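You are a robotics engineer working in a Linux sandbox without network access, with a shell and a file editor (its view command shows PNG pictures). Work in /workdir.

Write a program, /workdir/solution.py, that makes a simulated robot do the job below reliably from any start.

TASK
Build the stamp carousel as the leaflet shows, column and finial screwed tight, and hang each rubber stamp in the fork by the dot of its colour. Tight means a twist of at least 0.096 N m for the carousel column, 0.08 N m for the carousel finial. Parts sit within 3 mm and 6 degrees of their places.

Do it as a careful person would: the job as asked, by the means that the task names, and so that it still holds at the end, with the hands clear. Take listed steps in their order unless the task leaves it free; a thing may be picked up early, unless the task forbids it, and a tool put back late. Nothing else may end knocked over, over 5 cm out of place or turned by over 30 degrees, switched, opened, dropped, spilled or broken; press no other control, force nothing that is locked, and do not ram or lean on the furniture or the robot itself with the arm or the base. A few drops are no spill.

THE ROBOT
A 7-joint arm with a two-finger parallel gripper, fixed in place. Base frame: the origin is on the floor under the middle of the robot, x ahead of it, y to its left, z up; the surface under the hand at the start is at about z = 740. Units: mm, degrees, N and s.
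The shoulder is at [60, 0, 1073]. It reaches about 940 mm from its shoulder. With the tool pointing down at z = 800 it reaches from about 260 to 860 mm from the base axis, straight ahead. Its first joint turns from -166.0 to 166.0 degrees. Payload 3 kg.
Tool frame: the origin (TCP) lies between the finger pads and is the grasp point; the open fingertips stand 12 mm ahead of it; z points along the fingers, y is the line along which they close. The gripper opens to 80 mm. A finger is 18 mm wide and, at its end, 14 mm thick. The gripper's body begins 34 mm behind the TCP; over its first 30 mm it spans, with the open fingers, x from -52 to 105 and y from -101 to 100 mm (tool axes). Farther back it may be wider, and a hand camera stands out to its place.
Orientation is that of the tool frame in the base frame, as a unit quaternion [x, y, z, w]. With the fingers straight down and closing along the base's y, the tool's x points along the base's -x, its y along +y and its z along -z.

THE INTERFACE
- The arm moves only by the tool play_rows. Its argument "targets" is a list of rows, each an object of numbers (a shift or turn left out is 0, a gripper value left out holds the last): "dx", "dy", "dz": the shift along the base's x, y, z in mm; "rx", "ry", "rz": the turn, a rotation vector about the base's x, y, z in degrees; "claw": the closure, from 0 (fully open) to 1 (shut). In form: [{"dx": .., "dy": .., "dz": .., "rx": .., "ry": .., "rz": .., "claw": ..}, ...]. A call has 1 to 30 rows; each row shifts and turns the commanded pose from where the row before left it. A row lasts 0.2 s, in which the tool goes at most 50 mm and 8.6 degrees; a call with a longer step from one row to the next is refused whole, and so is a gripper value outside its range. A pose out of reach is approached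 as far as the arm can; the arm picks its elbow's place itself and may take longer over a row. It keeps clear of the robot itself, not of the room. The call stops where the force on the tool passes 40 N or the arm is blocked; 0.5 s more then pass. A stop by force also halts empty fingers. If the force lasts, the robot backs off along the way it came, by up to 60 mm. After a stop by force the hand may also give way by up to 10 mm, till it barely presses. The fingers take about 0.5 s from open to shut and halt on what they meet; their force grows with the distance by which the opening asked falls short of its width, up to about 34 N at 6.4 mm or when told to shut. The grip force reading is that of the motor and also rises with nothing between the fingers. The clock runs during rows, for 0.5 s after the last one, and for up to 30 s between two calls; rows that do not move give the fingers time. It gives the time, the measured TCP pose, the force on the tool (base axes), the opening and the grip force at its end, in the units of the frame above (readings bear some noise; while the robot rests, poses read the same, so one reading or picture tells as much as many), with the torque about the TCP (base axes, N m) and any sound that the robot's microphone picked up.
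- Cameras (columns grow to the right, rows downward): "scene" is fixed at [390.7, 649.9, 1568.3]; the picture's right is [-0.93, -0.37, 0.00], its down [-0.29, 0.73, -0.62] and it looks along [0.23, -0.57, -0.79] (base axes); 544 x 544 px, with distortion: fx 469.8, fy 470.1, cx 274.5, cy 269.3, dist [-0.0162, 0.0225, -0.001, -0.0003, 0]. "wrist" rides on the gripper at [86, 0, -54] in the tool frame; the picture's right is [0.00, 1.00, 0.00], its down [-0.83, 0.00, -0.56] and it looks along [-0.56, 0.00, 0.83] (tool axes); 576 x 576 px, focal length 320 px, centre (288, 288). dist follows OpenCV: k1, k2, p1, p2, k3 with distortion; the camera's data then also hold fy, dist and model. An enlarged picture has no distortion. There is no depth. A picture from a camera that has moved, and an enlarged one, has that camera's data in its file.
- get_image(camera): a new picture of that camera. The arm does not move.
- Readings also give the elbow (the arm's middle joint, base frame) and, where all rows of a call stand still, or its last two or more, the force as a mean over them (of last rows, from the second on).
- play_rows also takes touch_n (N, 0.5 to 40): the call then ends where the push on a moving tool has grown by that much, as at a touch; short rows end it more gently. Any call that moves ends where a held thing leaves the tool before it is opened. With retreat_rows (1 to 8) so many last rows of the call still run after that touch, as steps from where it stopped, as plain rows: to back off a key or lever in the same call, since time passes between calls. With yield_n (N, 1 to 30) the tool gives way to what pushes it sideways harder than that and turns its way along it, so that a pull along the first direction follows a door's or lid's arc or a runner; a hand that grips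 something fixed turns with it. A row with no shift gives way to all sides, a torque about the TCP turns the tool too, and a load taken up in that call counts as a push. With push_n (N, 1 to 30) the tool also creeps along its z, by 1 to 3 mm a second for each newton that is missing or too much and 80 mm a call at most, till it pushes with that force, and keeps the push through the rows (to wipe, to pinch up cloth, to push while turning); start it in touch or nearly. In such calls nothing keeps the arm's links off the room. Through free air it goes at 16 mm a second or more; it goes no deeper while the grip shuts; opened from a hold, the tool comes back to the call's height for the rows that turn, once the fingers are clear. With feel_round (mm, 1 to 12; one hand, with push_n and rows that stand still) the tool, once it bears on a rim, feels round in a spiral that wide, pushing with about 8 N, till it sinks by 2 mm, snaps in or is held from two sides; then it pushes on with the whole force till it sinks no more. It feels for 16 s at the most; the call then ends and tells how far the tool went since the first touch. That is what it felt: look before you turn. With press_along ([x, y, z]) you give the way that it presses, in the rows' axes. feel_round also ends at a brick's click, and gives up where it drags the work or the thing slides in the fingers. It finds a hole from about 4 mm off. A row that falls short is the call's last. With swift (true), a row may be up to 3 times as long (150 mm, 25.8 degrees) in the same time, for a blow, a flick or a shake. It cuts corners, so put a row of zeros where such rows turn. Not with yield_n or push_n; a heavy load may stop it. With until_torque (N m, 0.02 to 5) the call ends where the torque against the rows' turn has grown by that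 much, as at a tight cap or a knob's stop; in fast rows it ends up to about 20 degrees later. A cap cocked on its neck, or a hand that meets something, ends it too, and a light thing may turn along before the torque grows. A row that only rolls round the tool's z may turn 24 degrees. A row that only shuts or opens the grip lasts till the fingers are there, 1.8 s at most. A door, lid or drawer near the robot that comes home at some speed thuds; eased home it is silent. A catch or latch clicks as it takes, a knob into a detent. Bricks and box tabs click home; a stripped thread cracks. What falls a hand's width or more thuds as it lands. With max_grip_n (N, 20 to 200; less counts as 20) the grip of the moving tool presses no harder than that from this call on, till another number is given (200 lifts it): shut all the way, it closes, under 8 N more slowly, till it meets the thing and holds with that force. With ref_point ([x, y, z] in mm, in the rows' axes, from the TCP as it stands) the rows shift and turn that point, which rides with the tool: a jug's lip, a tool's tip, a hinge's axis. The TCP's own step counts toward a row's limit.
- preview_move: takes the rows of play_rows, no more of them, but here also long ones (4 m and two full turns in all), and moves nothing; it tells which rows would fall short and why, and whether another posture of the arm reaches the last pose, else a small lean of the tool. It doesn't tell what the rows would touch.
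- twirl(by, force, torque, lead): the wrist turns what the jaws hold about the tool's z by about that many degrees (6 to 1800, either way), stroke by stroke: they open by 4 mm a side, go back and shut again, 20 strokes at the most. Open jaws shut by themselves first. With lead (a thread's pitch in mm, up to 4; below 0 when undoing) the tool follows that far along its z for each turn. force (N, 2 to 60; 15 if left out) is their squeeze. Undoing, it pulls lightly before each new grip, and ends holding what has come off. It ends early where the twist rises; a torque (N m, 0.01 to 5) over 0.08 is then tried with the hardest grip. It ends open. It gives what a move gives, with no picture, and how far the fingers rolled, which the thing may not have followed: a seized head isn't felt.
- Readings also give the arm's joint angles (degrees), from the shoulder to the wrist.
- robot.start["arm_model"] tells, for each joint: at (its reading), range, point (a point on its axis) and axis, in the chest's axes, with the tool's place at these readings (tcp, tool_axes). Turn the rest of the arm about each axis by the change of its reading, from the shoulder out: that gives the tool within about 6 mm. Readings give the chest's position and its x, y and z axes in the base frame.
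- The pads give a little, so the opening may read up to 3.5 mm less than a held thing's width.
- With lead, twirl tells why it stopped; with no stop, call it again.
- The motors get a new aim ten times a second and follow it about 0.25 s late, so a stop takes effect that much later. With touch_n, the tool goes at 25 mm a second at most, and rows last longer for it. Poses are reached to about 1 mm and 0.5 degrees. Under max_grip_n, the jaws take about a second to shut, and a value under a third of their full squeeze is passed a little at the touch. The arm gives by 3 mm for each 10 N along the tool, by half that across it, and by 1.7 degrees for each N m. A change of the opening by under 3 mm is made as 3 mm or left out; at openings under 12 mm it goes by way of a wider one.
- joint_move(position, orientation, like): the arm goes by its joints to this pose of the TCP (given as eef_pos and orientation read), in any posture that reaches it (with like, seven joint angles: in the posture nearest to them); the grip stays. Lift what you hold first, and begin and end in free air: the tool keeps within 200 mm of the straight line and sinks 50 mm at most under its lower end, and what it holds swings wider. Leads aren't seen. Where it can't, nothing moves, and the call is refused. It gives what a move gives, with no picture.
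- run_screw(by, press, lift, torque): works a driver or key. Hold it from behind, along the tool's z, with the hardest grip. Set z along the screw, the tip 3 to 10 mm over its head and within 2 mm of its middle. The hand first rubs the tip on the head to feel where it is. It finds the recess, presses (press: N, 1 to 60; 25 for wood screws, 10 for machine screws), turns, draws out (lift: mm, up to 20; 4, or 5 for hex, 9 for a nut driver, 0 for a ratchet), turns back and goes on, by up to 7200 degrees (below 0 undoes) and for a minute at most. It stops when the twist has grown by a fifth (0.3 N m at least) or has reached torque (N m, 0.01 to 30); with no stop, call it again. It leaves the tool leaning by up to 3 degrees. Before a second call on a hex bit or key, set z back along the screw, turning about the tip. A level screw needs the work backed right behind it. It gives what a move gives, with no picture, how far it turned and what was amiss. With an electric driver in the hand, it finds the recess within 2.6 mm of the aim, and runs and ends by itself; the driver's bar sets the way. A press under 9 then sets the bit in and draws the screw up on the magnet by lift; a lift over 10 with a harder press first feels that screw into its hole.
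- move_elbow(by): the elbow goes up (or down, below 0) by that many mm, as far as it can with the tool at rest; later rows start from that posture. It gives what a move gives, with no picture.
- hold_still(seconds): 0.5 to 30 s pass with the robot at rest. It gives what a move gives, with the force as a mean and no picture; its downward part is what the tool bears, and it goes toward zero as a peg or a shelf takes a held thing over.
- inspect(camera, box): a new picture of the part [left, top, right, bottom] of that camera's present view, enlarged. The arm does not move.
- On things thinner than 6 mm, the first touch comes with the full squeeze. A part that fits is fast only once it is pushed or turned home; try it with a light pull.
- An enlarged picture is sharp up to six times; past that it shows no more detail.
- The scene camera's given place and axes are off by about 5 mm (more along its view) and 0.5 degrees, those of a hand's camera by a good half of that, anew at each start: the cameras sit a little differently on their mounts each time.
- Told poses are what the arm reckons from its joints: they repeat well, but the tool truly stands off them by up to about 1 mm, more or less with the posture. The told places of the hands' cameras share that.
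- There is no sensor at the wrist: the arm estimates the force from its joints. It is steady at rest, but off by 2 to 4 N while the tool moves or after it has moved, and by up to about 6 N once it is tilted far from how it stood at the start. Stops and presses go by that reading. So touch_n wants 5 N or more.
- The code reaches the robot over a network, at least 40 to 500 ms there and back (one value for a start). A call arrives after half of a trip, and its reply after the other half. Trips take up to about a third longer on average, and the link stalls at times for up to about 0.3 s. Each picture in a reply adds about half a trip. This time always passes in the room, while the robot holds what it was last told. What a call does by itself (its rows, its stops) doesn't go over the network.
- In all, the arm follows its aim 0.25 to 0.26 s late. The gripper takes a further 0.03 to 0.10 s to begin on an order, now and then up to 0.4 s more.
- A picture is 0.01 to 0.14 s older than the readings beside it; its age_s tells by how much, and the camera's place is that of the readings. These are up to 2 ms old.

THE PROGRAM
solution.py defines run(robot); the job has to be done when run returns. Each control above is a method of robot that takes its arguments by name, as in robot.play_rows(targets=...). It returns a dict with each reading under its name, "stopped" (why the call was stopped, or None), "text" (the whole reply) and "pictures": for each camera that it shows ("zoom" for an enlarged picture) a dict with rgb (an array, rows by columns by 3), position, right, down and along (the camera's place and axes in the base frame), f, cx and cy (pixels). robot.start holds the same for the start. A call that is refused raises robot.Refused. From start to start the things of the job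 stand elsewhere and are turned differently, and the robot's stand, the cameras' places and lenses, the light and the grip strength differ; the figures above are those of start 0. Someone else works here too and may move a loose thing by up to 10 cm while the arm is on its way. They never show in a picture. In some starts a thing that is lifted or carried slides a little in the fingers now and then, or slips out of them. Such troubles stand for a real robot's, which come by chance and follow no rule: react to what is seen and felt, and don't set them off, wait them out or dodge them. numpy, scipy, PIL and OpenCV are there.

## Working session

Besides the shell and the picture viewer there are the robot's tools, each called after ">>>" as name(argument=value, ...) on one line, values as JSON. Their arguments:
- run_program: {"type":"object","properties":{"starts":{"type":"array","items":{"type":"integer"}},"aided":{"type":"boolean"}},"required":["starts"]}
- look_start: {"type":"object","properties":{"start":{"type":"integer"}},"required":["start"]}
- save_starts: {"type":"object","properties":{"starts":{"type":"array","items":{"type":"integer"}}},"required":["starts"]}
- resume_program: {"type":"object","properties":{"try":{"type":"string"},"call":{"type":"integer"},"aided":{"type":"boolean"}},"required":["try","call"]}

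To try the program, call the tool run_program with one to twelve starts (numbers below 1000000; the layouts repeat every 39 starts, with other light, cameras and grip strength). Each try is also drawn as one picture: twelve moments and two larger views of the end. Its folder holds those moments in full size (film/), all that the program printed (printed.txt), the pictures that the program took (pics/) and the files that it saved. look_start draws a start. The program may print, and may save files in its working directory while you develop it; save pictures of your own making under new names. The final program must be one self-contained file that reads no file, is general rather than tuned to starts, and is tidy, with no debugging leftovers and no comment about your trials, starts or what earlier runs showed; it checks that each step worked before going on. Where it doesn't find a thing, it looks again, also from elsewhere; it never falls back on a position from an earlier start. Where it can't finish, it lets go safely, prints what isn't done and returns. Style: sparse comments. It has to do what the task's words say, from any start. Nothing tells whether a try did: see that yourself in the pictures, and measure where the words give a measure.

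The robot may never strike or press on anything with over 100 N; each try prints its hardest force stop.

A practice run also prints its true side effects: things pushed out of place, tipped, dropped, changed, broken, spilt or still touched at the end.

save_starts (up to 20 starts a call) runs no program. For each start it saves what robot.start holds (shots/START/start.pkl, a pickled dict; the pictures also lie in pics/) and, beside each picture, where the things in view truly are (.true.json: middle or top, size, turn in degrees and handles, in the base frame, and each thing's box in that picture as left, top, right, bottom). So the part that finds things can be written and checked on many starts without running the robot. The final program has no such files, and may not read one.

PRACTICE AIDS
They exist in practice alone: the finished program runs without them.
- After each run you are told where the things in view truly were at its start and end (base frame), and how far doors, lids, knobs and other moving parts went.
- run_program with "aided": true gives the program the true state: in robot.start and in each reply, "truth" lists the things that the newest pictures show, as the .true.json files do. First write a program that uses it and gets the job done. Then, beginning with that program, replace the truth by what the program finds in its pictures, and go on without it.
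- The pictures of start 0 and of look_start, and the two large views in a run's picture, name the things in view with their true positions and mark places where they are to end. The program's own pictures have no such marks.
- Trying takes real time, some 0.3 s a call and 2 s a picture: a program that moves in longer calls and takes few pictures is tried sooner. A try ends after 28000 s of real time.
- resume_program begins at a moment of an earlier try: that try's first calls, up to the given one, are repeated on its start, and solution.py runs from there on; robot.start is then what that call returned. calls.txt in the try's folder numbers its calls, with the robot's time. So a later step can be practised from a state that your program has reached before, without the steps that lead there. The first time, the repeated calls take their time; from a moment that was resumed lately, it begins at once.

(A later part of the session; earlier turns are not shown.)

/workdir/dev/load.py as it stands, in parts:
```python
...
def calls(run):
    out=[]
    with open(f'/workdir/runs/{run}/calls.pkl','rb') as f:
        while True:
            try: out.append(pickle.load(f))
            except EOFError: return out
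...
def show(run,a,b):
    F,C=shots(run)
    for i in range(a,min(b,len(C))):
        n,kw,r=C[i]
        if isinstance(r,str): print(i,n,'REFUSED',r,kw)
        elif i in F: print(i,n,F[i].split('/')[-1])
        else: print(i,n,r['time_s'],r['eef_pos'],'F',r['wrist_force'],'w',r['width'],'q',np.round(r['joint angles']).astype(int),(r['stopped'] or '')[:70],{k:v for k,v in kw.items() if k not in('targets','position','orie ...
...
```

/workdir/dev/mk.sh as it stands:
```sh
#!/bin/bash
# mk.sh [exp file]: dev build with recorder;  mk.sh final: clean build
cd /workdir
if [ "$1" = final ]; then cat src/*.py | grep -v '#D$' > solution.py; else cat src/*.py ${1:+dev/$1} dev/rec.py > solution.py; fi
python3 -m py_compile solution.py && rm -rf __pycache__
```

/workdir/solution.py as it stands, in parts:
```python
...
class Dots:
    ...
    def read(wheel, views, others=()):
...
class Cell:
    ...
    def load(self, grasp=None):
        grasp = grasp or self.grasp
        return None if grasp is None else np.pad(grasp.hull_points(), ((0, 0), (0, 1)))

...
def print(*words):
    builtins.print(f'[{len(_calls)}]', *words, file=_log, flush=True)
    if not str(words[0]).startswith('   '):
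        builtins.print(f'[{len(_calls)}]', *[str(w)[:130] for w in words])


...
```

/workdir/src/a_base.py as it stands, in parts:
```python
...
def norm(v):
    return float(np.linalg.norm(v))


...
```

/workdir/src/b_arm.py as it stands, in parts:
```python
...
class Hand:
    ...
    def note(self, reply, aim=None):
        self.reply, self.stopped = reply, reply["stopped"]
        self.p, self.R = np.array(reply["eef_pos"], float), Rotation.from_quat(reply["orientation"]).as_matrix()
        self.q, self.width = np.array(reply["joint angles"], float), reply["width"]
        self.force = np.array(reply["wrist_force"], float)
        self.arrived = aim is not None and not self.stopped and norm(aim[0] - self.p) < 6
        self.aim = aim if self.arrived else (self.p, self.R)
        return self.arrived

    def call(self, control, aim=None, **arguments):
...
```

>>> run_program(starts=[20,28,26], aided=true)

```text
start 20: the program crashed; ended at 73 s after 37 calls; force stops 0; side effects: none; picture: runs/014_start20/film.png
truly, at the start (base frame, mm): carousel wheel middle [679.0, 632.0, 755.0], turned -124.0 degrees; brass collar middle [472.0, 262.0, 744.0], turned 83.0 degrees; red rubber stamp middle [540.0, 1.0, 776.0], turned -99.0 degrees; orange rubber stamp middle [653.0, -73.0, 776.0], turned -116.0 degrees; yellow rubber stamp middle [404.0, 92.0, 776.0], turned -70.0 degrees; green rubber stamp middle [672.0, 95.0, 776.0], turned 47.0 degrees; blue rubber stamp middle [494.0, 49.0, 776.0], turned -96.0 degrees; purple rubber stamp middle [717.0, -29.0, 776.0], turned 23.0 degrees; pink rubber stamp middle [622.0, -6.0, 776.0], turned -166.0 degrees; brown rubber stamp middle [531.0, -213.0, 776.0], turned -50.0 degrees; black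 rubber stamp middle [719.0, -171.0, 776.0], turned -61.0 degrees; white rubber stamp middle [387.0, 16.0, 776.0], turned -113.0 degrees; carousel column middle [551.0, 314.0, 815.0], turned -129.0 degrees; carousel finial middle [431.0, 590.0, 755.0], turned 51.0 degrees; carousel foot middle [610.0, 200.0, 761.0], turned -90.0 degrees
truly, at the end (base frame, mm): carousel wheel middle [642.0, 594.0, 755.0], turned -123.0 degrees; brass collar middle [472.0, 262.0, 744.0], turned 83.0 degrees; red rubber stamp middle [540.0, 1.0, 776.0], turned -99.0 degrees; orange rubber stamp middle [653.0, -73.0, 776.0], turned -116.0 degrees; yellow rubber stamp middle [404.0, 92.0, 776.0], turned -70.0 degrees; blue rubber stamp middle [494.0, 49.0, 776.0], turned -96.0 degrees; pink rubber stamp middle [622.0, -6.0, 776.0], turned -166.0 degrees; brown rubber stamp middle [531.0, -213.0, 776.0], turned -50.0 degrees; white rubber stamp middle [387.0, 16.0, 776.0], turned -113.0 degrees; carousel column middle [551.0, 314.0, 815.0], turned -129.0 degrees; carousel finial middle [431.0, 590.0, 755.0], turned 51.0 degrees; carousel foot middle [610.0, 200.0, 761.0], turned -90.0 degrees
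[30] wheel [679.93 631.63 739.44] 884.9541936966893
[30] grip {'spin': -60, 'lean': -42, 'slant': 0}
[30] plan (array([618.35, 583.08, 756.96]), array([[ 0.76,  0.62,  0.2 ],
       [ 0.6 , -0.79,  0.16],
       [ 0.26,  0.  , -0.97]]), arra
[37] cpu 23 calls 37
Traceback (most recent call last):
  File "solution.py", line 1803, in run
    (globals().get('experiment') or _run)(rec)
    ~~~~~~~~~~~~~~~~~~~~~~~~~~~~~~~~~~~~~^^^^^
  File "solution.py", line 1727, in experiment
    job.pull_wheel()
    ~~~~~~~~~~~~~~^^
  File "solution.py", line 1230, in pull_wheel
    self.check(hand.shift(80 * Z, 60))
    ~~~~~~~~~~^^^^^^^^^^^^^^^^^^^^^^^^
  File "solution.py", line 834, in check
    raise Trouble(f"a move was cut short: {self.hand.stopped or 'it fell short'}")
<run_path>.Trouble: a move was cut short: it fell short

start 28: the program crashed; ended at 65 s after 34 calls; force stops 0; side effects: none; picture: runs/014_start28/film.png
truly, at the start (base frame, mm): carousel wheel middle [408.0, 702.0, 755.0], turned -6.0 degrees; brass collar middle [232.0, 466.0, 744.0], turned -146.0 degrees; red rubber stamp middle [688.0, 98.0, 776.0], turned 25.0 degrees; orange rubber stamp middle [797.0, 191.0, 776.0], turned -29.0 degrees; yellow rubber stamp middle [618.0, 139.0, 776.0], turned 16.0 degrees; green rubber stamp middle [599.0, 216.0, 776.0], turned -156.0 degrees; blue rubber stamp middle [764.0, 247.0, 776.0], turned 43.0 degrees; purple rubber stamp middle [915.0, 245.0, 776.0], turned 37.0 degrees; pink rubber stamp middle [819.0, 116.0, 776.0], turned -10.0 degrees; brown rubber stamp middle [779.0, -5.0, 776.0], turned -21.0 degrees; black rubber stamp middle [934.0, 184.0, 776.0], turned 168.0 degrees; white rubber stamp middle [590.0, 43.0,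 776.0], turned 149.0 degrees; carousel column middle [429.0, 386.0, 757.0], turned -43.0 degrees; carousel finial middle [318.0, 254.0, 755.0], turned 81.0 degrees; carousel foot middle [643.0, 361.0, 761.0], turned -45.0 degrees
truly, at the end (base frame, mm): carousel wheel middle [391.0, 666.0, 755.0], turned -6.0 degrees; brass collar middle [232.0, 466.0, 744.0], turned -146.0 degrees; orange rubber stamp middle [797.0, 191.0, 776.0], turned -29.0 degrees; yellow rubber stamp middle [618.0, 139.0, 776.0], turned 16.0 degrees; blue rubber stamp middle [764.0, 247.0, 776.0], turned 43.0 degrees; purple rubber stamp middle [915.0, 245.0, 776.0], turned 37.0 degrees; pink rubber stamp middle [819.0, 116.0, 776.0], turned -10.0 degrees; black rubber stamp middle [934.0, 184.0, 776.0], turned 168.0 degrees; white rubber stamp middle [590.0, 43.0, 776.0], turned 149.0 degrees; carousel column middle [429.0, 386.0, 757.0], turned -43.0 degrees; carousel finial middle [318.0, 254.0, 755.0], turned 81.0 degrees
[27] wheel [408.41 702.64 740.54] 784.2094360515573
[27] grip {'spin': -90, 'lean': 0, 'slant': 0}
[27] plan (array([352.47, 639.98, 756.14]), array([[ 0.67,  0.75,  0.  ],
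       [ 0.75, -0.67,  0.  ],
       [ 0.  ,  0.  , -1.  ]]), arra
[34] cpu 20 calls 34
Traceback (most recent call last):
  File "solution.py", line 1803, in run
    (globals().get('experiment') or _run)(rec)
    ~~~~~~~~~~~~~~~~~~~~~~~~~~~~~~~~~~~~~^^^^^
  File "solution.py", line 1727, in experiment
    job.pull_wheel()
    ~~~~~~~~~~~~~~^^
  File "solution.py", line 1230, in pull_wheel
    self.check(hand.shift(80 * Z, 60))
    ~~~~~~~~~~^^^^^^^^^^^^^^^^^^^^^^^^
  File "solution.py", line 834, in check
    raise Trouble(f"a move was cut short: {self.hand.stopped or 'it fell short'}")
<run_path>.Trouble: a move was cut short: it fell short

start 26: the program crashed; ended at 69 s after 36 calls; force stops 0; side effects: none; picture: runs/014_start26/film.png
truly, at the start (base frame, mm): carousel wheel middle [749.0, 541.0, 755.0], turned 84.0 degrees; brass collar middle [582.0, 363.0, 744.0], turned 74.0 degrees; red rubber stamp middle [687.0, -79.0, 776.0], turned 179.0 degrees; orange rubber stamp middle [913.0, 20.0, 776.0], turned 177.0 degrees; yellow rubber stamp middle [600.0, 71.0, 776.0], turned 146.0 degrees; green rubber stamp middle [706.0, 50.0, 776.0], turned 83.0 degrees; blue rubber stamp middle [773.0, 5.0, 776.0], turned -139.0 degrees; purple rubber stamp middle [748.0, -52.0, 776.0], turned 31.0 degrees; pink rubber stamp middle [544.0, -88.0, 776.0], turned -113.0 degrees; brown rubber stamp middle [618.0, -174.0, 776.0], turned -14.0 degrees; black rubber stamp middle [745.0, -137.0, 776.0], turned -94.0 degrees; white rubber stamp middle [608.0, -71.0, 776.0], turned -92.0 degrees; carousel column middle [445.0, 314.0, 757.0], turned -48.0 degrees; carousel finial middle [502.0, 469.0, 755.0], turned -58.0 degrees; carousel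 foot middle [710.0, 200.0, 761.0], turned -90.0 degrees
truly, at the end (base frame, mm): carousel wheel middle [714.0, 513.0, 755.0], turned 84.0 degrees; brass collar middle [582.0, 363.0, 744.0], turned 74.0 degrees; red rubber stamp middle [687.0, -79.0, 776.0], turned 179.0 degrees; orange rubber stamp middle [913.0, 20.0, 776.0], turned 177.0 degrees; green rubber stamp middle [706.0, 50.0, 776.0], turned 83.0 degrees; blue rubber stamp middle [773.0, 5.0, 776.0], turned -139.0 degrees; purple rubber stamp middle [748.0, -52.0, 776.0], turned 31.0 degrees; pink rubber stamp middle [544.0, -88.0, 776.0], turned -113.0 degrees; brown rubber stamp middle [618.0, -174.0, 776.0], turned -14.0 degrees; black rubber stamp middle [745.0, -137.0, 776.0], turned -94.0 degrees; white rubber stamp middle [608.0, -71.0, 776.0], turned -92.0 degrees; carousel column middle [445.0, 314.0, 757.0], turned -48.0 degrees; carousel finial middle [502.0, 469.0, 755.0], turned -58.0 degrees; carousel foot middle [710.0, 200.0, 761.0], turned -90.0 degrees; carousel leaflet middle [1026.0, 272.0, 873.0], turned -93.0 degrees
[29] wheel [749.   540.64 740.16] 875.8664808630778
[29] grip {'spin': -90, 'lean': -32, 'slant': 0}
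[29] plan (array([676.28, 498.61, 755.76]), array([[ 0.87,  0.5 ,  0.  ],
       [ 0.5 , -0.87,  0.  ],
       [ 0.  ,  0.  , -1.  ]]), arra
[36] cpu 18 calls 36
Traceback (most recent call last):
  File "solution.py", line 1803, in run
    (globals().get('experiment') or _run)(rec)
    ~~~~~~~~~~~~~~~~~~~~~~~~~~~~~~~~~~~~~^^^^^
  File "solution.py", line 1727, in experiment
    job.pull_wheel()
    ~~~~~~~~~~~~~~^^
  File "solution.py", line 1230, in pull_wheel
    self.check(hand.shift(80 * Z, 60))
    ~~~~~~~~~~^^^^^^^^^^^^^^^^^^^^^^^^
  File "solution.py", line 834, in check
    raise Trouble(f"a move was cut short: {self.hand.stopped or 'it fell short'}")
<run_path>.Trouble: a move was cut short: it fell short
```

```bash
cd /workdir && grep pulled runs/014_start*/log.txt; python3 - <<'E'
exec(open('/workdir/dev/load.py').read())
show('014_start28',29,40)
C=calls('014_start28'); print(C[-2][2]['text'][:900]); print(C[-1][1]); print(C[-1][2]['text'][:500])
E
wc -l solution.py
```

```text
runs/014_start20/log.txt:[36]    pulled [-38.49 -39.22   0.  ] [-36.05 -36.78   0.94] [2.1 1.  9.9] None
runs/014_start26/log.txt:[35]    pulled [-36.08 -28.32   0.  ] [-32.88 -25.11   0.84] [ 1.4  5.8 10.5] None
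runs/014_start28/log.txt:[33]    pulled [-17.78 -35.83   0.  ] [-15.97 -33.08   0.16] [-0.4  5.5 11.5] None
29 joint_move 54.1 [352.5, 639.8, 840.6] F [0.8, 0.2, 0.5] w 0.0 q [  66   43    0   89    0   47 -163]  {}
30 play_rows 55.3 [352.5, 640.0, 825.7] F [-2.2, -0.2, 0.9] w 0.0 q [  66   45    0   89    0   46 -163]  {}
31 play_rows 57.1 [352.2, 639.9, 775.7] F [-1.3, 0.0, 0.6] w 0.0 q [  65   50    0   88   -1   42 -162]  {}
32 play_rows 59.3 [352.5, 640.3, 756.2] F [-3.4, -2.0, 6.1] w 0.0 q [  66   53    0   86    0   41 -163]  {'touch_n': 7}
33 play_rows 62.2 [336.5, 606.9, 756.3] F [-0.4, 5.5, 11.5] w 0.0 q [  65   47    0   97    0   35 -163]  {'push_n': 12, 'press_along': [0, 0, -1]}
34 play_rows 64.6 [334.8, 604.1, 828.1] F [-0.8, 0.0, -1.4] w 0.0 q [  64   38    2  100   -2   41 -162]  {}
time_s: 62.2
eef_pos: [336.5, 606.9, 756.3]
orientation: [0.912, 0.41, 0.003, -0.001]
wrist_force: [-0.4, 5.5, 11.5]
wrist_torque: [-0.38, -0.03, 0.07]
width: 0.0
finger_force: 19.4
joint angles: [65.3, 47.1, 0.2, 97.4, -0.4, 35.0, -162.6]
elbow: [180.1, 262.1, 1227.9]
joints allow a turn about the tool's z of: [310.0, -70.0]
chest position: [-0.2, -0.1, 1072.9]
chest axes: [[1.0, 0.0, 0.0001], [0.0, 1.0, 0.0002], [-0.0001, -0.0002, 1.0]]
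{'targets': [{'dx': 0.0, 'dy': 0.0, 'dz': 4.413793103448256, 'rx': 0.0, 'ry': 0.0, 'rz': 0.0}, {'dx': 0.0, 'dy': 0.0, 'dz': 11.034482758620697, 'rx': 0.0, 'ry': 0.0, 'rz': 0.0}, {'dx': 0.0, 'dy': 0.0, 'dz': 11.034482758620697, 'rx': 0.0, 'ry': 0.0, 'rz': 0.0}, {'dx': 0.0, 'dy': 0.0, 'dz': 11.034482758620697, 'rx': 0.0, 'ry': 0.0, 'rz': 0.0}, {'dx': 0.0, 'dy': 0.0, 'dz': 11.034482758620697, 'rx': 0.0, 'ry': 0.0, 'rz': 0.0}, {'dx': 0.0, 'dy': 0.0, 'dz': 11.034482758620697, 'rx': 0.0, 'ry': 0.0, 'rz': 0.0}, {'dx': 0.0, 'dy': 0.0, 'dz': 11.034482758620697, 'rx': 0.0, 'ry': 0.0, 'rz': 0.0}, {'dx': 0.0, 'dy': 0.0, 'dz': 6.620689655172441, 'rx': 0.0, 'ry': 0.0, 'rz': 0.0}, {'dx': 0.0, 'dy': 0.0, 'dz': 2.7586206896551175, 'rx': 0.0, 'ry': 0.0, 'rz': 0.0}]}
time_s: 64.6
eef_pos: [334.8, 604.1, 828.1]
orientation: [0.912, 0.41, -0.001, 0.001]
wrist_force: [-0.8, 0.0, -1.4]
wrist_torque: [0.01, -0.04, -0.06]
width: 0.0
finger_force: 19.5
joint angles: [64.1, 38.4, 1.6, 100.4, -1.6, 41.3, -161.9]
elbow: [172.0, 235.9, 1269.9]
joints allow a turn about the tool's z of: [310.0, -70.0]
chest position: [-0.1, 0.1, 1072.9]
chest axes: [[1.0, 0.0, 0.0], [0.0, 1.0, 0.0], [0.0, 0.0, 1.0]]
1809 solution.py
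```

```bash
cd /workdir && python3 - <<'E'
def sub(path, old, new, count=1):
    s=open(path).read()
    assert old in s, (path, old)
    open(path,'w').write(s.replace(old,new,count))
sub('src/b_arm.py','''        self.arrived = aim is not None and not self.stopped and norm(aim[0] - self.p) < 6
        self.aim = aim if self.arrived else (self.p, self.R)
        return self.arrived
''','''        miss = np.inf if aim is None or self.stopped else norm(aim[0] - self.p)
        self.aim = aim if miss < 2.5 else (self.p, self.R)
        return miss < 14
''')
E
grep -n "arrived" src/*.py | head -20; dev/mk.sh
```

```text
src/d_cell.py:75:            arrived = not norm(ups[0]) or hand.shift(ups[0])
src/d_cell.py:77:                arrived = arrived and hand.joints(*self.arm.forward(q)[:2], q)
src/d_cell.py:78:            arrived = arrived and hand.joints(p + ups[1], R, to_q)
src/d_cell.py:79:            self.check(arrived and (not norm(ups[1]) or hand.line(p, R)))
src/d_cell.py:97:    def check(self, arrived=True):
src/d_cell.py:101:        if not arrived:
```

>>> run_program(starts=[20,28,4,37,26,17,2,3,5,38,19,27], aided=true)

```text
start 20: the program ran to its end; ended at 1955 s after 935 calls; force stops 0; side effects: none; picture: runs/015_start20/film.png
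truly, at the start (base frame, mm): carousel wheel middle [679.0, 632.0, 755.0], turned -124.0 degrees; brass collar middle [472.0, 262.0, 744.0], turned 83.0 degrees; red rubber stamp middle [540.0, 1.0, 776.0], turned -99.0 degrees; orange rubber stamp middle [653.0, -73.0, 776.0], turned -116.0 degrees; yellow rubber stamp middle [404.0, 92.0, 776.0], turned -70.0 degrees; green rubber stamp middle [672.0, 95.0, 776.0], turned 47.0 degrees; blue rubber stamp middle [494.0, 49.0, 776.0], turned -96.0 degrees; purple rubber stamp middle [717.0, -29.0, 776.0], turned 23.0 degrees; pink rubber stamp middle [622.0, -6.0, 776.0], turned -166.0 degrees; brown rubber stamp middle [531.0, -213.0, 776.0], turned -50.0 degrees; black rubber stamp middle [719.0, -171.0, 776.0], turned -61.0 degrees; white rubber stamp middle [387.0, 16.0, 776.0], turned -113.0 degrees; carousel column middle [551.0, 314.0, 815.0], turned -129.0 degrees; carousel finial middle [431.0, 590.0, 755.0], turned 51.0 degrees; carousel foot middle [610.0, 200.0, 761.0], turned -90.0 degrees
truly, at the end (base frame, mm): carousel wheel middle [610.0, 200.0, 883.0], turned 76.0 degrees; brass collar middle [610.0, 200.0, 903.0], turned 74.0 degrees; red rubber stamp middle [692.0, 180.0, 861.0], turned 77.0 degrees; orange rubber stamp middle [687.0, 232.0, 861.0], turned 113.0 degrees; yellow rubber stamp middle [654.0, 270.0, 861.0], turned 148.0 degrees; green rubber stamp middle [604.0, 281.0, 861.0], turned -176.0 degrees; blue rubber stamp middle [557.0, 262.0, 861.0], turned -139.0 degrees; purple rubber stamp middle [531.0, 218.0, 861.0], turned -103.0 degrees; pink rubber stamp middle [534.0, 168.0, 861.0], turned -67.0 degrees; brown rubber stamp middle [567.0, 130.0, 861.0], turned -31.0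 degrees; black rubber stamp middle [617.0, 118.0, 861.0], turned 6.0 degrees; white rubber stamp middle [665.0, 136.0, 861.0], turned 41.0 degrees; carousel column middle [610.0, 199.0, 843.0], turned -91.0 degrees; carousel finial middle [610.0, 199.0, 923.0], turned 70.0 degrees; carousel foot middle [610.0, 199.0, 761.0], turned -90.0 degrees
[324] Trying again: the white stamp does not sit in the fingers as it should
[376] SOUND heard thud
[376] Trying again: the red stamp slipped out of the fingers
[407] Trying again: the red stamp slipped out of the fingers
[700] Trying again: the fingers did not close on the white stamp
[708] Trying again: the fingers did not close on the white stamp
[716] Trying again: the fingers did not close on the white stamp
[724] Trying again: the fingers did not close on the white stamp
[732] Trying again: the fingers did not close on the white stamp
[760] Trying again: the fingers did not close on the yellow stamp
[768] Trying again: the fingers did not close on the yellow stamp
[776] Trying again: the fingers did not close on the yellow stamp
[784] Trying again: the fingers did not close on the yellow stamp
[792] Trying again: the fingers did not close on the yellow stamp
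[809] Trying again: the fingers did not close on the yellow stamp
[817] Trying again: the fingers did not close on the yellow stamp
[825] Trying again: the fingers did not close on the yellow stamp
[833] Trying again: the fingers did not close on the yellow stamp
[841] Trying again: the fingers did not close on the yellow stamp
[884] Trying again: the fingers did not close on the pink stamp
[892] Trying again: the fingers did not close on the pink stamp
[900] Trying again: the fingers did not close on the pink stamp
[908] Trying again: the fingers did not close on the pink stamp
[916] Trying again: the fingers did not close on the pink stamp
[934] Not done: pink stamp, yellow stamp
[935] V col 843/0 whe 883/1 col 903/1 fin 923/0
[935] V r 81.3..84.2 z 861..861 yaw -0..1 tilt 0 forks 6.5 5.5 9.5 8.5 7.5 4.5 3.5 2.5 1.5 0.5
[935] cpu 127 calls 935

start 28: the program did not end by itself; ended at 17 s after 16 calls; force stops 0; side effects: none; picture: runs/015_start28/film.png
truly, at the start (base frame, mm): carousel wheel middle [408.0, 702.0, 755.0], turned -6.0 degrees; brass collar middle [232.0, 466.0, 744.0], turned -146.0 degrees; red rubber stamp middle [688.0, 98.0, 776.0], turned 25.0 degrees; orange rubber stamp middle [797.0, 191.0, 776.0], turned -29.0 degrees; yellow rubber stamp middle [618.0, 139.0, 776.0], turned 16.0 degrees; green rubber stamp middle [599.0, 216.0, 776.0], turned -156.0 degrees; blue rubber stamp middle [764.0, 247.0, 776.0], turned 43.0 degrees; purple rubber stamp middle [915.0, 245.0, 776.0], turned 37.0 degrees; pink rubber stamp middle [819.0, 116.0, 776.0], turned -10.0 degrees; brown rubber stamp middle [779.0, -5.0, 776.0], turned -21.0 degrees; black rubber stamp middle [934.0, 184.0, 776.0], turned 168.0 degrees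; white rubber stamp middle [590.0, 43.0, 776.0], turned 149.0 degrees; carousel column middle [429.0, 386.0, 757.0], turned -43.0 degrees; carousel finial middle [318.0, 254.0, 755.0], turned 81.0 degrees; carousel foot middle [643.0, 361.0, 761.0], turned -45.0 degrees
truly, at the end (base frame, mm): carousel wheel middle [408.0, 702.0, 755.0], turned -6.0 degrees; brass collar middle [232.0, 466.0, 744.0], turned -146.0 degrees; red rubber stamp middle [688.0, 98.0, 776.0], turned 25.0 degrees; orange rubber stamp middle [797.0, 191.0, 776.0], turned -29.0 degrees; yellow rubber stamp middle [618.0, 139.0, 776.0], turned 16.0 degrees; green rubber stamp middle [599.0, 216.0, 776.0], turned -156.0 degrees; blue rubber stamp middle [764.0, 247.0, 776.0], turned 43.0 degrees; purple rubber stamp middle [915.0, 245.0, 776.0], turned 37.0 degrees; pink rubber stamp middle [819.0, 116.0, 776.0], turned -10.0 degrees; brown rubber stamp middle [779.0, -5.0, 776.0], turned -21.0 degrees; black rubber stamp middle [934.0, 184.0, 776.0], turned 168.0 degrees; white rubber stamp middle [590.0, 43.0, 776.0], turned 149.0 degrees; carousel column middle [429.0, 386.0, 757.0], turned -43.0 degrees; carousel finial middle [318.0, 254.0, 755.0], turned 81.0 degrees

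start 4: the program did not end by itself; ended at 19 s after 14 calls; force stops 0; side effects: none; picture: runs/015_start4/film.png
truly, at the start (base frame, mm): carousel wheel middle [398.0, 680.0, 755.0], turned 48.0 degrees; brass collar middle [571.0, 604.0, 744.0], turned -89.0 degrees; red rubber stamp middle [574.0, 143.0, 776.0], turned -56.0 degrees; orange rubber stamp middle [765.0, 311.0, 776.0], turned -63.0 degrees; yellow rubber stamp middle [639.0, 276.0, 776.0], turned 41.0 degrees; green rubber stamp middle [717.0, 252.0, 776.0], turned -23.0 degrees; blue rubber stamp middle [697.0, 458.0, 776.0], turned -169.0 degrees; purple rubber stamp middle [803.0, 230.0, 776.0], turned 55.0 degrees; pink rubber stamp middle [691.0, 182.0, 776.0], turned 72.0 degrees; brown rubber stamp middle [812.0, 97.0, 776.0], turned 120.0 degrees; black rubber stamp middle [896.0, 257.0, 776.0], turned -2.0 degrees; white rubber stamp middle [710.0, 119.0, 776.0], turned 87.0 degrees; carousel column middle [322.0, 413.0, 757.0], turned 110.0 degrees; carousel finial middle [166.0, 661.0, 755.0], turned -88.0 degrees
truly, at the end (base frame, mm): carousel wheel middle [398.0, 680.0, 755.0], turned 48.0 degrees; brass collar middle [571.0, 604.0, 744.0], turned -89.0 degrees; red rubber stamp middle [574.0, 143.0, 776.0], turned -56.0 degrees; orange rubber stamp middle [765.0, 311.0, 776.0], turned -63.0 degrees; yellow rubber stamp middle [639.0, 276.0, 776.0], turned 41.0 degrees; green rubber stamp middle [717.0, 252.0, 776.0], turned -23.0 degrees; blue rubber stamp middle [697.0, 458.0, 776.0], turned -169.0 degrees; purple rubber stamp middle [803.0, 230.0, 776.0], turned 55.0 degrees; pink rubber stamp middle [691.0, 182.0, 776.0], turned 72.0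 degrees; brown rubber stamp middle [812.0, 97.0, 776.0], turned 120.0 degrees; black rubber stamp middle [896.0, 257.0, 776.0], turned -2.0 degrees; white rubber stamp middle [710.0, 119.0, 776.0], turned 87.0 degrees; carousel column middle [322.0, 413.0, 757.0], turned 110.0 degrees; carousel finial middle [166.0, 661.0, 755.0], turned -88.0 degrees; carousel foot middle [573.0, 432.0, 761.0], turned -45.0 degrees

start 37: the program did not end by itself; ended at 21 s after 18 calls; force stops 0; side effects: none; picture: runs/015_start37/film.png
truly, at the start (base frame, mm): carousel wheel middle [207.0, 836.0, 755.0], turned -48.0 degrees; brass collar middle [211.0, 545.0, 744.0], turned -122.0 degrees; red rubber stamp middle [560.0, 411.0, 776.0], turned -135.0 degrees; orange rubber stamp middle [585.0, 612.0, 776.0], turned -72.0 degrees; yellow rubber stamp middle [308.0, 498.0, 776.0], turned -142.0 degrees; green rubber stamp middle [500.0, 571.0, 776.0], turned 66.0 degrees; blue rubber stamp middle [404.0, 447.0, 776.0], turned 142.0 degrees; purple rubber stamp middle [558.0, 485.0, 776.0], turned -27.0 degrees; pink rubber stamp middle [394.0, 272.0, 776.0], turned 102.0 degrees; brown rubber stamp middle [635.0, 317.0, 776.0], turned -31.0 degrees; black rubber stamp middle [628.0, 463.0, 776.0], turned -72.0 degrees; white rubber stamp middle [413.0, 337.0, 776.0], turned -67.0 degrees; carousel column middle [105.0, 651.0, 757.0], turned -176.0 degrees; carousel finial middle [32.0, 684.0, 755.0], turned 40.0 degrees; carousel foot middle [360.0, 644.0, 761.0], turned -45.0 degrees
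truly, at the end (base frame, mm): carousel wheel middle [207.0, 836.0, 755.0], turned -48.0 degrees; brass collar middle [211.0, 545.0, 744.0], turned -122.0 degrees; red rubber stamp middle [560.0, 411.0, 776.0], turned -135.0 degrees; orange rubber stamp middle [585.0, 612.0, 776.0], turned -72.0 degrees; yellow rubber stamp middle [308.0, 498.0, 776.0], turned -142.0 degrees; green rubber stamp middle [500.0, 571.0, 776.0], turned 66.0 degrees; blue rubber stamp middle [404.0, 447.0, 776.0], turned 142.0 degrees; purple rubber stamp middle [558.0, 485.0, 776.0], turned -27.0 degrees; pink rubber stamp middle [394.0, 272.0, 776.0], turned 102.0 degrees; brown rubber stamp middle [635.0, 317.0, 776.0], turned -31.0 degrees; black rubber stamp middle [628.0, 463.0, 776.0], turned -72.0 degrees; white rubber stamp middle [413.0, 337.0, 776.0], turned -67.0 degrees; carousel column middle [105.0, 651.0, 757.0], turned -176.0 degrees; carousel finial middle [32.0, 684.0, 755.0], turned 40.0 degrees; carousel foot middle [360.0, 644.0, 761.0], turned -45.0 degrees

start 26: the program ran to its end; ended at 1728 s after 823 calls; force stops 0; side effects: none; picture: runs/015_start26/film.png
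truly, at the start (base frame, mm): carousel wheel middle [749.0, 541.0, 755.0], turned 84.0 degrees; brass collar middle [582.0, 363.0, 744.0], turned 74.0 degrees; red rubber stamp middle [687.0, -79.0, 776.0], turned 179.0 degrees; orange rubber stamp middle [913.0, 20.0, 776.0], turned 177.0 degrees; yellow rubber stamp middle [600.0, 71.0, 776.0], turned 146.0 degrees; green rubber stamp middle [706.0, 50.0, 776.0], turned 83.0 degrees; blue rubber stamp middle [773.0, 5.0, 776.0], turned -139.0 degrees; purple rubber stamp middle [748.0, -52.0, 776.0], turned 31.0 degrees; pink rubber stamp middle [544.0, -88.0, 776.0], turned -113.0 degrees; brown rubber stamp middle [618.0, -174.0, 776.0], turned -14.0 degrees; black rubber stamp middle [745.0, -137.0, 776.0], turned -94.0 degrees; white rubber stamp middle [608.0, -71.0, 776.0], turned -92.0 degrees; carousel column middle [445.0, 314.0, 757.0], turned -48.0 degrees; carousel finial middle [502.0, 469.0, 755.0], turned -58.0 degrees; carousel foot middle [710.0, 200.0, 761.0], turned -90.0 degrees
truly, at the end (base frame, mm): carousel wheel middle [709.0, 201.0, 883.0], turned 179.0 degrees; brass collar middle [709.0, 201.0, 903.0], turned -44.0 degrees; red rubber stamp middle [710.0, 284.0, 861.0], turned -180.0 degrees; orange rubber stamp middle [662.0, 268.0, 861.0], turned -145.0 degrees; yellow rubber stamp middle [630.0, 228.0, 861.0], turned -107.0 degrees; green rubber stamp middle [631.0, 177.0, 861.0], turned -73.0 degrees; blue rubber stamp middle [660.0, 134.0, 861.0], turned -36.0 degrees; purple rubber stamp middle [709.0, 120.0, 861.0], turned 0.0 degrees; pink rubber stamp middle [757.0, 135.0, 861.0], turned 36.0 degrees; brown rubber stamp middle [787.0, 176.0, 861.0], turned 72.0 degrees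; black rubber stamp middle [788.0, 226.0, 861.0], turned 109.0 degrees; white rubber stamp middle [758.0, 268.0, 861.0], turned 146.0 degrees; carousel finial middle [710.0, 201.0, 923.0], turned -170.0 degrees; carousel foot middle [710.0, 201.0, 761.0], turned -91.0 degrees
[46] Trying again: the fingers did not close on the column
[141] Trying again: the wheel does not sit in the fingers as it should
[703] Trying again: the fingers did not close on the red stamp
[728] Trying again: the fingers did not close on the orange stamp
[736] Trying again: the fingers did not close on the orange stamp
[744] Trying again: the fingers did not close on the orange stamp
[752] Trying again: the fingers did not close on the orange stamp
[760] Trying again: the fingers did not close on the orange stamp
[822] The carousel is built and all stamps hang.
[823] V col 843/0 whe 883/1 col 903/1 fin 923/0
[823] V r 81.0..84.4 z 861..861 yaw -1..2 tilt 0 forks 6.5 5.5 9.5 8.5 7.5 4.5 3.5 2.5 1.5 0.5
[823] cpu 119 calls 823

start 17: the program ran to its end; ended at 1673 s after 781 calls; force stops 0; side effects: none; picture: runs/015_start17/film.png
truly, at the start (base frame, mm): carousel wheel middle [495.0, 568.0, 755.0], turned -44.0 degrees; brass collar middle [457.0, 347.0, 744.0], turned 174.0 degrees; red rubber stamp middle [753.0, 93.0, 776.0], turned 31.0 degrees; orange rubber stamp middle [722.0, 140.0, 776.0], turned -76.0 degrees; yellow rubber stamp middle [570.0, 81.0, 776.0], turned -175.0 degrees; green rubber stamp middle [636.0, 211.0, 776.0], turned -49.0 degrees; blue rubber stamp middle [814.0, 221.0, 776.0], turned 5.0 degrees; purple rubber stamp middle [882.0, 185.0, 776.0], turned 84.0 degrees; pink rubber stamp middle [658.0, -20.0, 776.0], turned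 -14.0 degrees; brown rubber stamp middle [846.0, -33.0, 776.0], turned 52.0 degrees; black rubber stamp middle [921.0, -13.0, 776.0], turned -52.0 degrees; white rubber stamp middle [844.0, 35.0, 776.0], turned -140.0 degrees; carousel column middle [428.0, 332.0, 757.0], turned 147.0 degrees; carousel finial middle [252.0, 506.0, 755.0], turned -19.0 degrees; carousel foot middle [643.0, 361.0, 761.0], turned -45.0 degrees
truly, at the end (base frame, mm): carousel wheel middle [644.0, 361.0, 883.0], turned 52.0 degrees; brass collar middle [644.0, 361.0, 903.0], turned 136.0 degrees; red rubber stamp middle [710.0, 311.0, 861.0], turned 55.0 degrees; orange rubber stamp middle [728.0, 359.0, 861.0], turned 90.0 degrees; yellow rubber stamp middle [712.0, 409.0, 861.0], turned 125.0 degrees; green rubber stamp middle [671.0, 439.0, 861.0], turned 161.0 degrees; blue rubber stamp middle [621.0, 440.0, 861.0], turned -164.0 degrees; purple rubber stamp middle [579.0, 411.0, 861.0], turned -128.0 degrees; pink rubber stamp middle [562.0, 363.0, 861.0], turned -92.0 degrees; brown rubber stamp middle [576.0, 315.0, 861.0], turned -55.0 degrees; black rubber stamp middle [617.0, 284.0, 861.0], turned -18.0 degrees; white rubber stamp middle [667.0, 283.0, 861.0], turned 18.0 degrees; carousel column middle [643.0, 361.0, 843.0], turned -34.0 degrees; carousel finial middle [643.0, 361.0, 923.0], turned -72.0 degrees; carousel foot middle [643.0, 361.0, 761.0], turned -45.0 degrees
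[639] Trying again: the fingers did not close on the white stamp
[647] Trying again: the fingers did not close on the white stamp
[655] Trying again: the fingers did not close on the white stamp
[663] Trying again: the fingers did not close on the white stamp
[671] Trying again: the fingers did not close on the white stamp
[699] Trying again: the fingers did not close on the yellow stamp
[780] The carousel is built and all stamps hang.
[781] V col 843/0 whe 883/1 col 903/1 fin 923/0
[781] V r 81.0..85.0 z 861..861 yaw -1..2 tilt 0 forks 6.5 5.5 9.5 8.5 7.5 4.5 3.5 2.5 1.5 0.5
[781] cpu 117 calls 781

start 2: the simulator could not run this start; take another

start 3: the program did not end by itself; ended at 21 s after 15 calls; force stops 0; side effects: none; picture: runs/015_start3/film.png
truly, at the start (base frame, mm): carousel wheel middle [727.0, 525.0, 755.0], turned -5.0 degrees; brass collar middle [759.0, 231.0, 744.0], turned 161.0 degrees; red rubber stamp middle [585.0, -101.0, 776.0], turned -108.0 degrees; orange rubber stamp middle [650.0, -80.0, 776.0], turned -70.0 degrees; yellow rubber stamp middle [544.0, 170.0, 776.0], turned -144.0 degrees; green rubber stamp middle [502.0, 66.0, 776.0], turned 58.0 degrees; blue rubber stamp middle [665.0, 85.0, 776.0], turned -114.0 degrees; purple rubber stamp middle [761.0, 80.0, 776.0], turned -119.0 degrees; pink rubber stamp middle [441.0, -50.0, 776.0], turned 6.0 degrees; brown rubber stamp middle [669.0, -213.0, 776.0], turned -29.0 degrees; black rubber stamp middle [727.0, -158.0, 776.0], turned -101.0 degrees; white rubber stamp middle [575.0, 58.0, 776.0], turned 108.0 degrees; carousel column middle [484.0, 300.0, 757.0], turned -178.0 degrees; carousel finial middle [545.0, 490.0, 755.0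], turned -18.0 degrees
truly, at the end (base frame, mm): carousel wheel middle [727.0, 525.0, 755.0], turned -5.0 degrees; brass collar middle [759.0, 231.0, 744.0], turned 161.0 degrees; red rubber stamp middle [585.0, -101.0, 776.0], turned -108.0 degrees; orange rubber stamp middle [650.0, -80.0, 776.0], turned -70.0 degrees; yellow rubber stamp middle [544.0, 170.0, 776.0], turned -144.0 degrees; green rubber stamp middle [502.0, 66.0, 776.0], turned 58.0 degrees; blue rubber stamp middle [665.0, 85.0, 776.0], turned -114.0 degrees; purple rubber stamp middle [761.0, 80.0, 776.0], turned -119.0 degrees; pink rubber stamp middle [441.0, -50.0, 776.0], turned 6.0 degrees; brown rubber stamp middle [669.0, -213.0, 776.0], turned -29.0 degrees; black rubber stamp middle [727.0, -158.0, 776.0], turned -101.0 degrees; white rubber stamp middle [575.0, 58.0, 776.0], turned 108.0 degrees; carousel column middle [484.0, 300.0, 757.0], turned -178.0 degrees; carousel finial middle [545.0, 490.0, 755.0], turned -18.0 degrees; carousel foot middle [660.0, 200.0, 761.0], turned -90.0 degrees

start 5: the simulator could not run this start; take another

start 38: the program did not end by itself; ended at 18 s after 14 calls; force stops 0; side effects: none; picture: runs/015_start38/film.png
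truly, at the start (base frame, mm): carousel wheel middle [313.0, 783.0, 755.0], turned -58.0 degrees; brass collar middle [494.0, 716.0, 744.0], turned 147.0 degrees; red rubber stamp middle [705.0, 259.0, 776.0], turned -67.0 degrees; orange rubber stamp middle [689.0, 497.0, 776.0], turned -15.0 degrees; yellow rubber stamp middle [621.0, 470.0, 776.0], turned 106.0 degrees; green rubber stamp middle [577.0, 269.0, 776.0], turned -42.0 degrees; blue rubber stamp middle [679.0, 401.0, 776.0], turned 103.0 degrees; purple rubber stamp middle [625.0, 311.0, 776.0], turned -79.0 degrees; pink rubber stamp middle [527.0, 112.0, 776.0], turned 4.0 degrees; brown rubber stamp middle [662.0, 175.0, 776.0], turned -26.0 degrees; black rubber stamp middle [766.0, 350.0, 776.0], turned 24.0 degrees; white rubber stamp middle [438.0, 232.0, 776.0], turned -152.0 degrees; carousel column middle [358.0, 412.0, 757.0], turned 55.0 degrees; carousel finial middle [200.0, 538.0, 755.0], turned 147.0 degrees; carousel foot middle [502.0, 502.0, 761.0], turned -45.0 degrees
truly, at the end (base frame, mm): carousel wheel middle [313.0, 783.0, 755.0], turned -58.0 degrees; brass collar middle [494.0, 716.0, 744.0], turned 147.0 degrees; red rubber stamp middle [705.0, 259.0, 776.0], turned -67.0 degrees; orange rubber stamp middle [689.0, 497.0, 776.0], turned -15.0 degrees; yellow rubber stamp middle [621.0, 470.0, 776.0], turned 106.0 degrees; green rubber stamp middle [577.0, 269.0, 776.0], turned -42.0 degrees; blue rubber stamp middle [679.0, 401.0, 776.0], turned 103.0 degrees; purple rubber stamp middle [625.0, 311.0, 776.0], turned -79.0 degrees; pink rubber stamp middle [527.0, 112.0, 776.0], turned 4.0 degrees; brown rubber stamp middle [662.0, 175.0, 776.0], turned -26.0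 degrees; black rubber stamp middle [766.0, 350.0, 776.0], turned 24.0 degrees; white rubber stamp middle [438.0, 232.0, 776.0], turned -152.0 degrees; carousel column middle [358.0, 412.0, 757.0], turned 55.0 degrees; carousel finial middle [200.0, 538.0, 755.0], turned 147.0 degrees

start 19: the program ran to its end; ended at 1954 s after 849 calls; force stops 0; side effects: none; picture: runs/015_start19/film.png
truly, at the start (base frame, mm): carousel wheel middle [276.0, 819.0, 755.0], turned -110.0 degrees; brass collar middle [450.0, 595.0, 744.0], turned 56.0 degrees; red rubber stamp middle [799.0, 325.0, 776.0], turned -82.0 degrees; orange rubber stamp middle [737.0, 375.0, 776.0], turned 99.0 degrees; yellow rubber stamp middle [440.0, 402.0, 776.0], turned 8.0 degrees; green rubber stamp middle [614.0, 325.0, 776.0], turned -5.0 degrees; blue rubber stamp middle [510.0, 361.0, 776.0], turned -42.0 degrees; purple rubber stamp middle [645.0, 472.0, 776.0], turned 122.0 degrees; pink rubber stamp middle [517.0, 180.0, 776.0], turned -83.0 degrees; brown rubber stamp middle [668.0, 371.0, 776.0], turned 134.0 degrees; black rubber stamp middle [695.0, 304.0, 776.0], turned -5.0 degrees; white rubber stamp middle [638.0, 263.0, 776.0], turned -156.0 degrees; carousel column middle [214.0, 533.0, 757.0], turned 148.0 degrees; carousel finial middle [209.0, 644.0, 755.0], turned 157.0 degrees
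truly, at the end (base frame, mm): carousel wheel middle [502.0, 501.0, 883.0], turned 85.0 degrees; brass collar middle [502.0, 501.0, 903.0], turned 85.0 degrees; red rubber stamp middle [585.0, 495.0, 861.0], turned 89.0 degrees; orange rubber stamp middle [574.0, 545.0, 861.0], turned 122.0 degrees; yellow rubber stamp middle [534.0, 579.0, 861.0], turned 158.0 degrees; green rubber stamp middle [483.0, 582.0, 861.0], turned -167.0 degrees; blue rubber stamp middle [439.0, 556.0, 861.0], turned -131.0 degrees; purple rubber stamp middle [421.0, 508.0, 861.0], turned -95.0 degrees; pink rubber stamp middle [432.0, 459.0, 861.0], turned -59.0 degrees; brown rubber stamp middle [469.0, 425.0, 861.0], turned -23.0 degrees; black rubber stamp middle [521.0, 422.0, 861.0], turned 15.0 degrees; white rubber stamp middle [565.0, 447.0, 861.0], turned 51.0 degrees; carousel column middle [502.0, 501.0, 843.0], turned -11.0 degrees; carousel finial middle [502.0, 501.0, 923.0], turned 54.0 degrees
[173] Trying again: the wheel does not sit in the fingers as it should
[766] Trying again: the fingers did not close on the white stamp
[774] Trying again: the fingers did not close on the white stamp
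[782] Trying again: the fingers did not close on the white stamp
[790] Trying again: the fingers did not close on the white stamp
[798] Trying again: the fingers did not close on the white stamp
[815] Trying again: the fingers did not close on the white stamp
[823] Trying again: the fingers did not close on the white stamp
[831] Trying again: the fingers did not close on the white stamp
[839] Trying again: the fingers did not close on the white stamp
[847] Trying again: the fingers did not close on the white stamp
[848] Not done: orange stamp
[849] V col 843/0 whe 883/0 col 903/0 fin 923/0
[849] V r 81.3..84.4 z 861..861 yaw -0..3 tilt 0 forks 6.5 5.5 9.5 8.5 7.5 4.5 3.5 2.5 1.5 0.5
[849] cpu 136 calls 849

start 27: the simulator could not run this start; take another
```

```bash
cd /workdir; ls; wc -l src/*.py; ls runs | tail -30; free -m; nproc
```

```text
dev
lay.py
mont.py
pics
runs
shots
solution.py
src
start0
  201 src/a_base.py
  154 src/b_arm.py
  377 src/c_vision.py
  240 src/d_cell.py
  308 src/e_handle.py
  437 src/f_job.py
 1717 total
007_start1
007_start20
007_start28
007_start37
007_start4
007_start9
008_start0
009_start1
010_start1
011_start1
012_start1
013_start0
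013_start20
013_start37
013_start4
014_start20
014_start26
014_start28
015_start17
015_start19
015_start2
015_start20
015_start26
015_start27
015_start28
015_start3
015_start37
015_start38
015_start4
015_start5
               total        used        free      shared  buff/cache   available
Mem:            3984         350        3524          13         334        3633
Swap:              0           0           0
2
```

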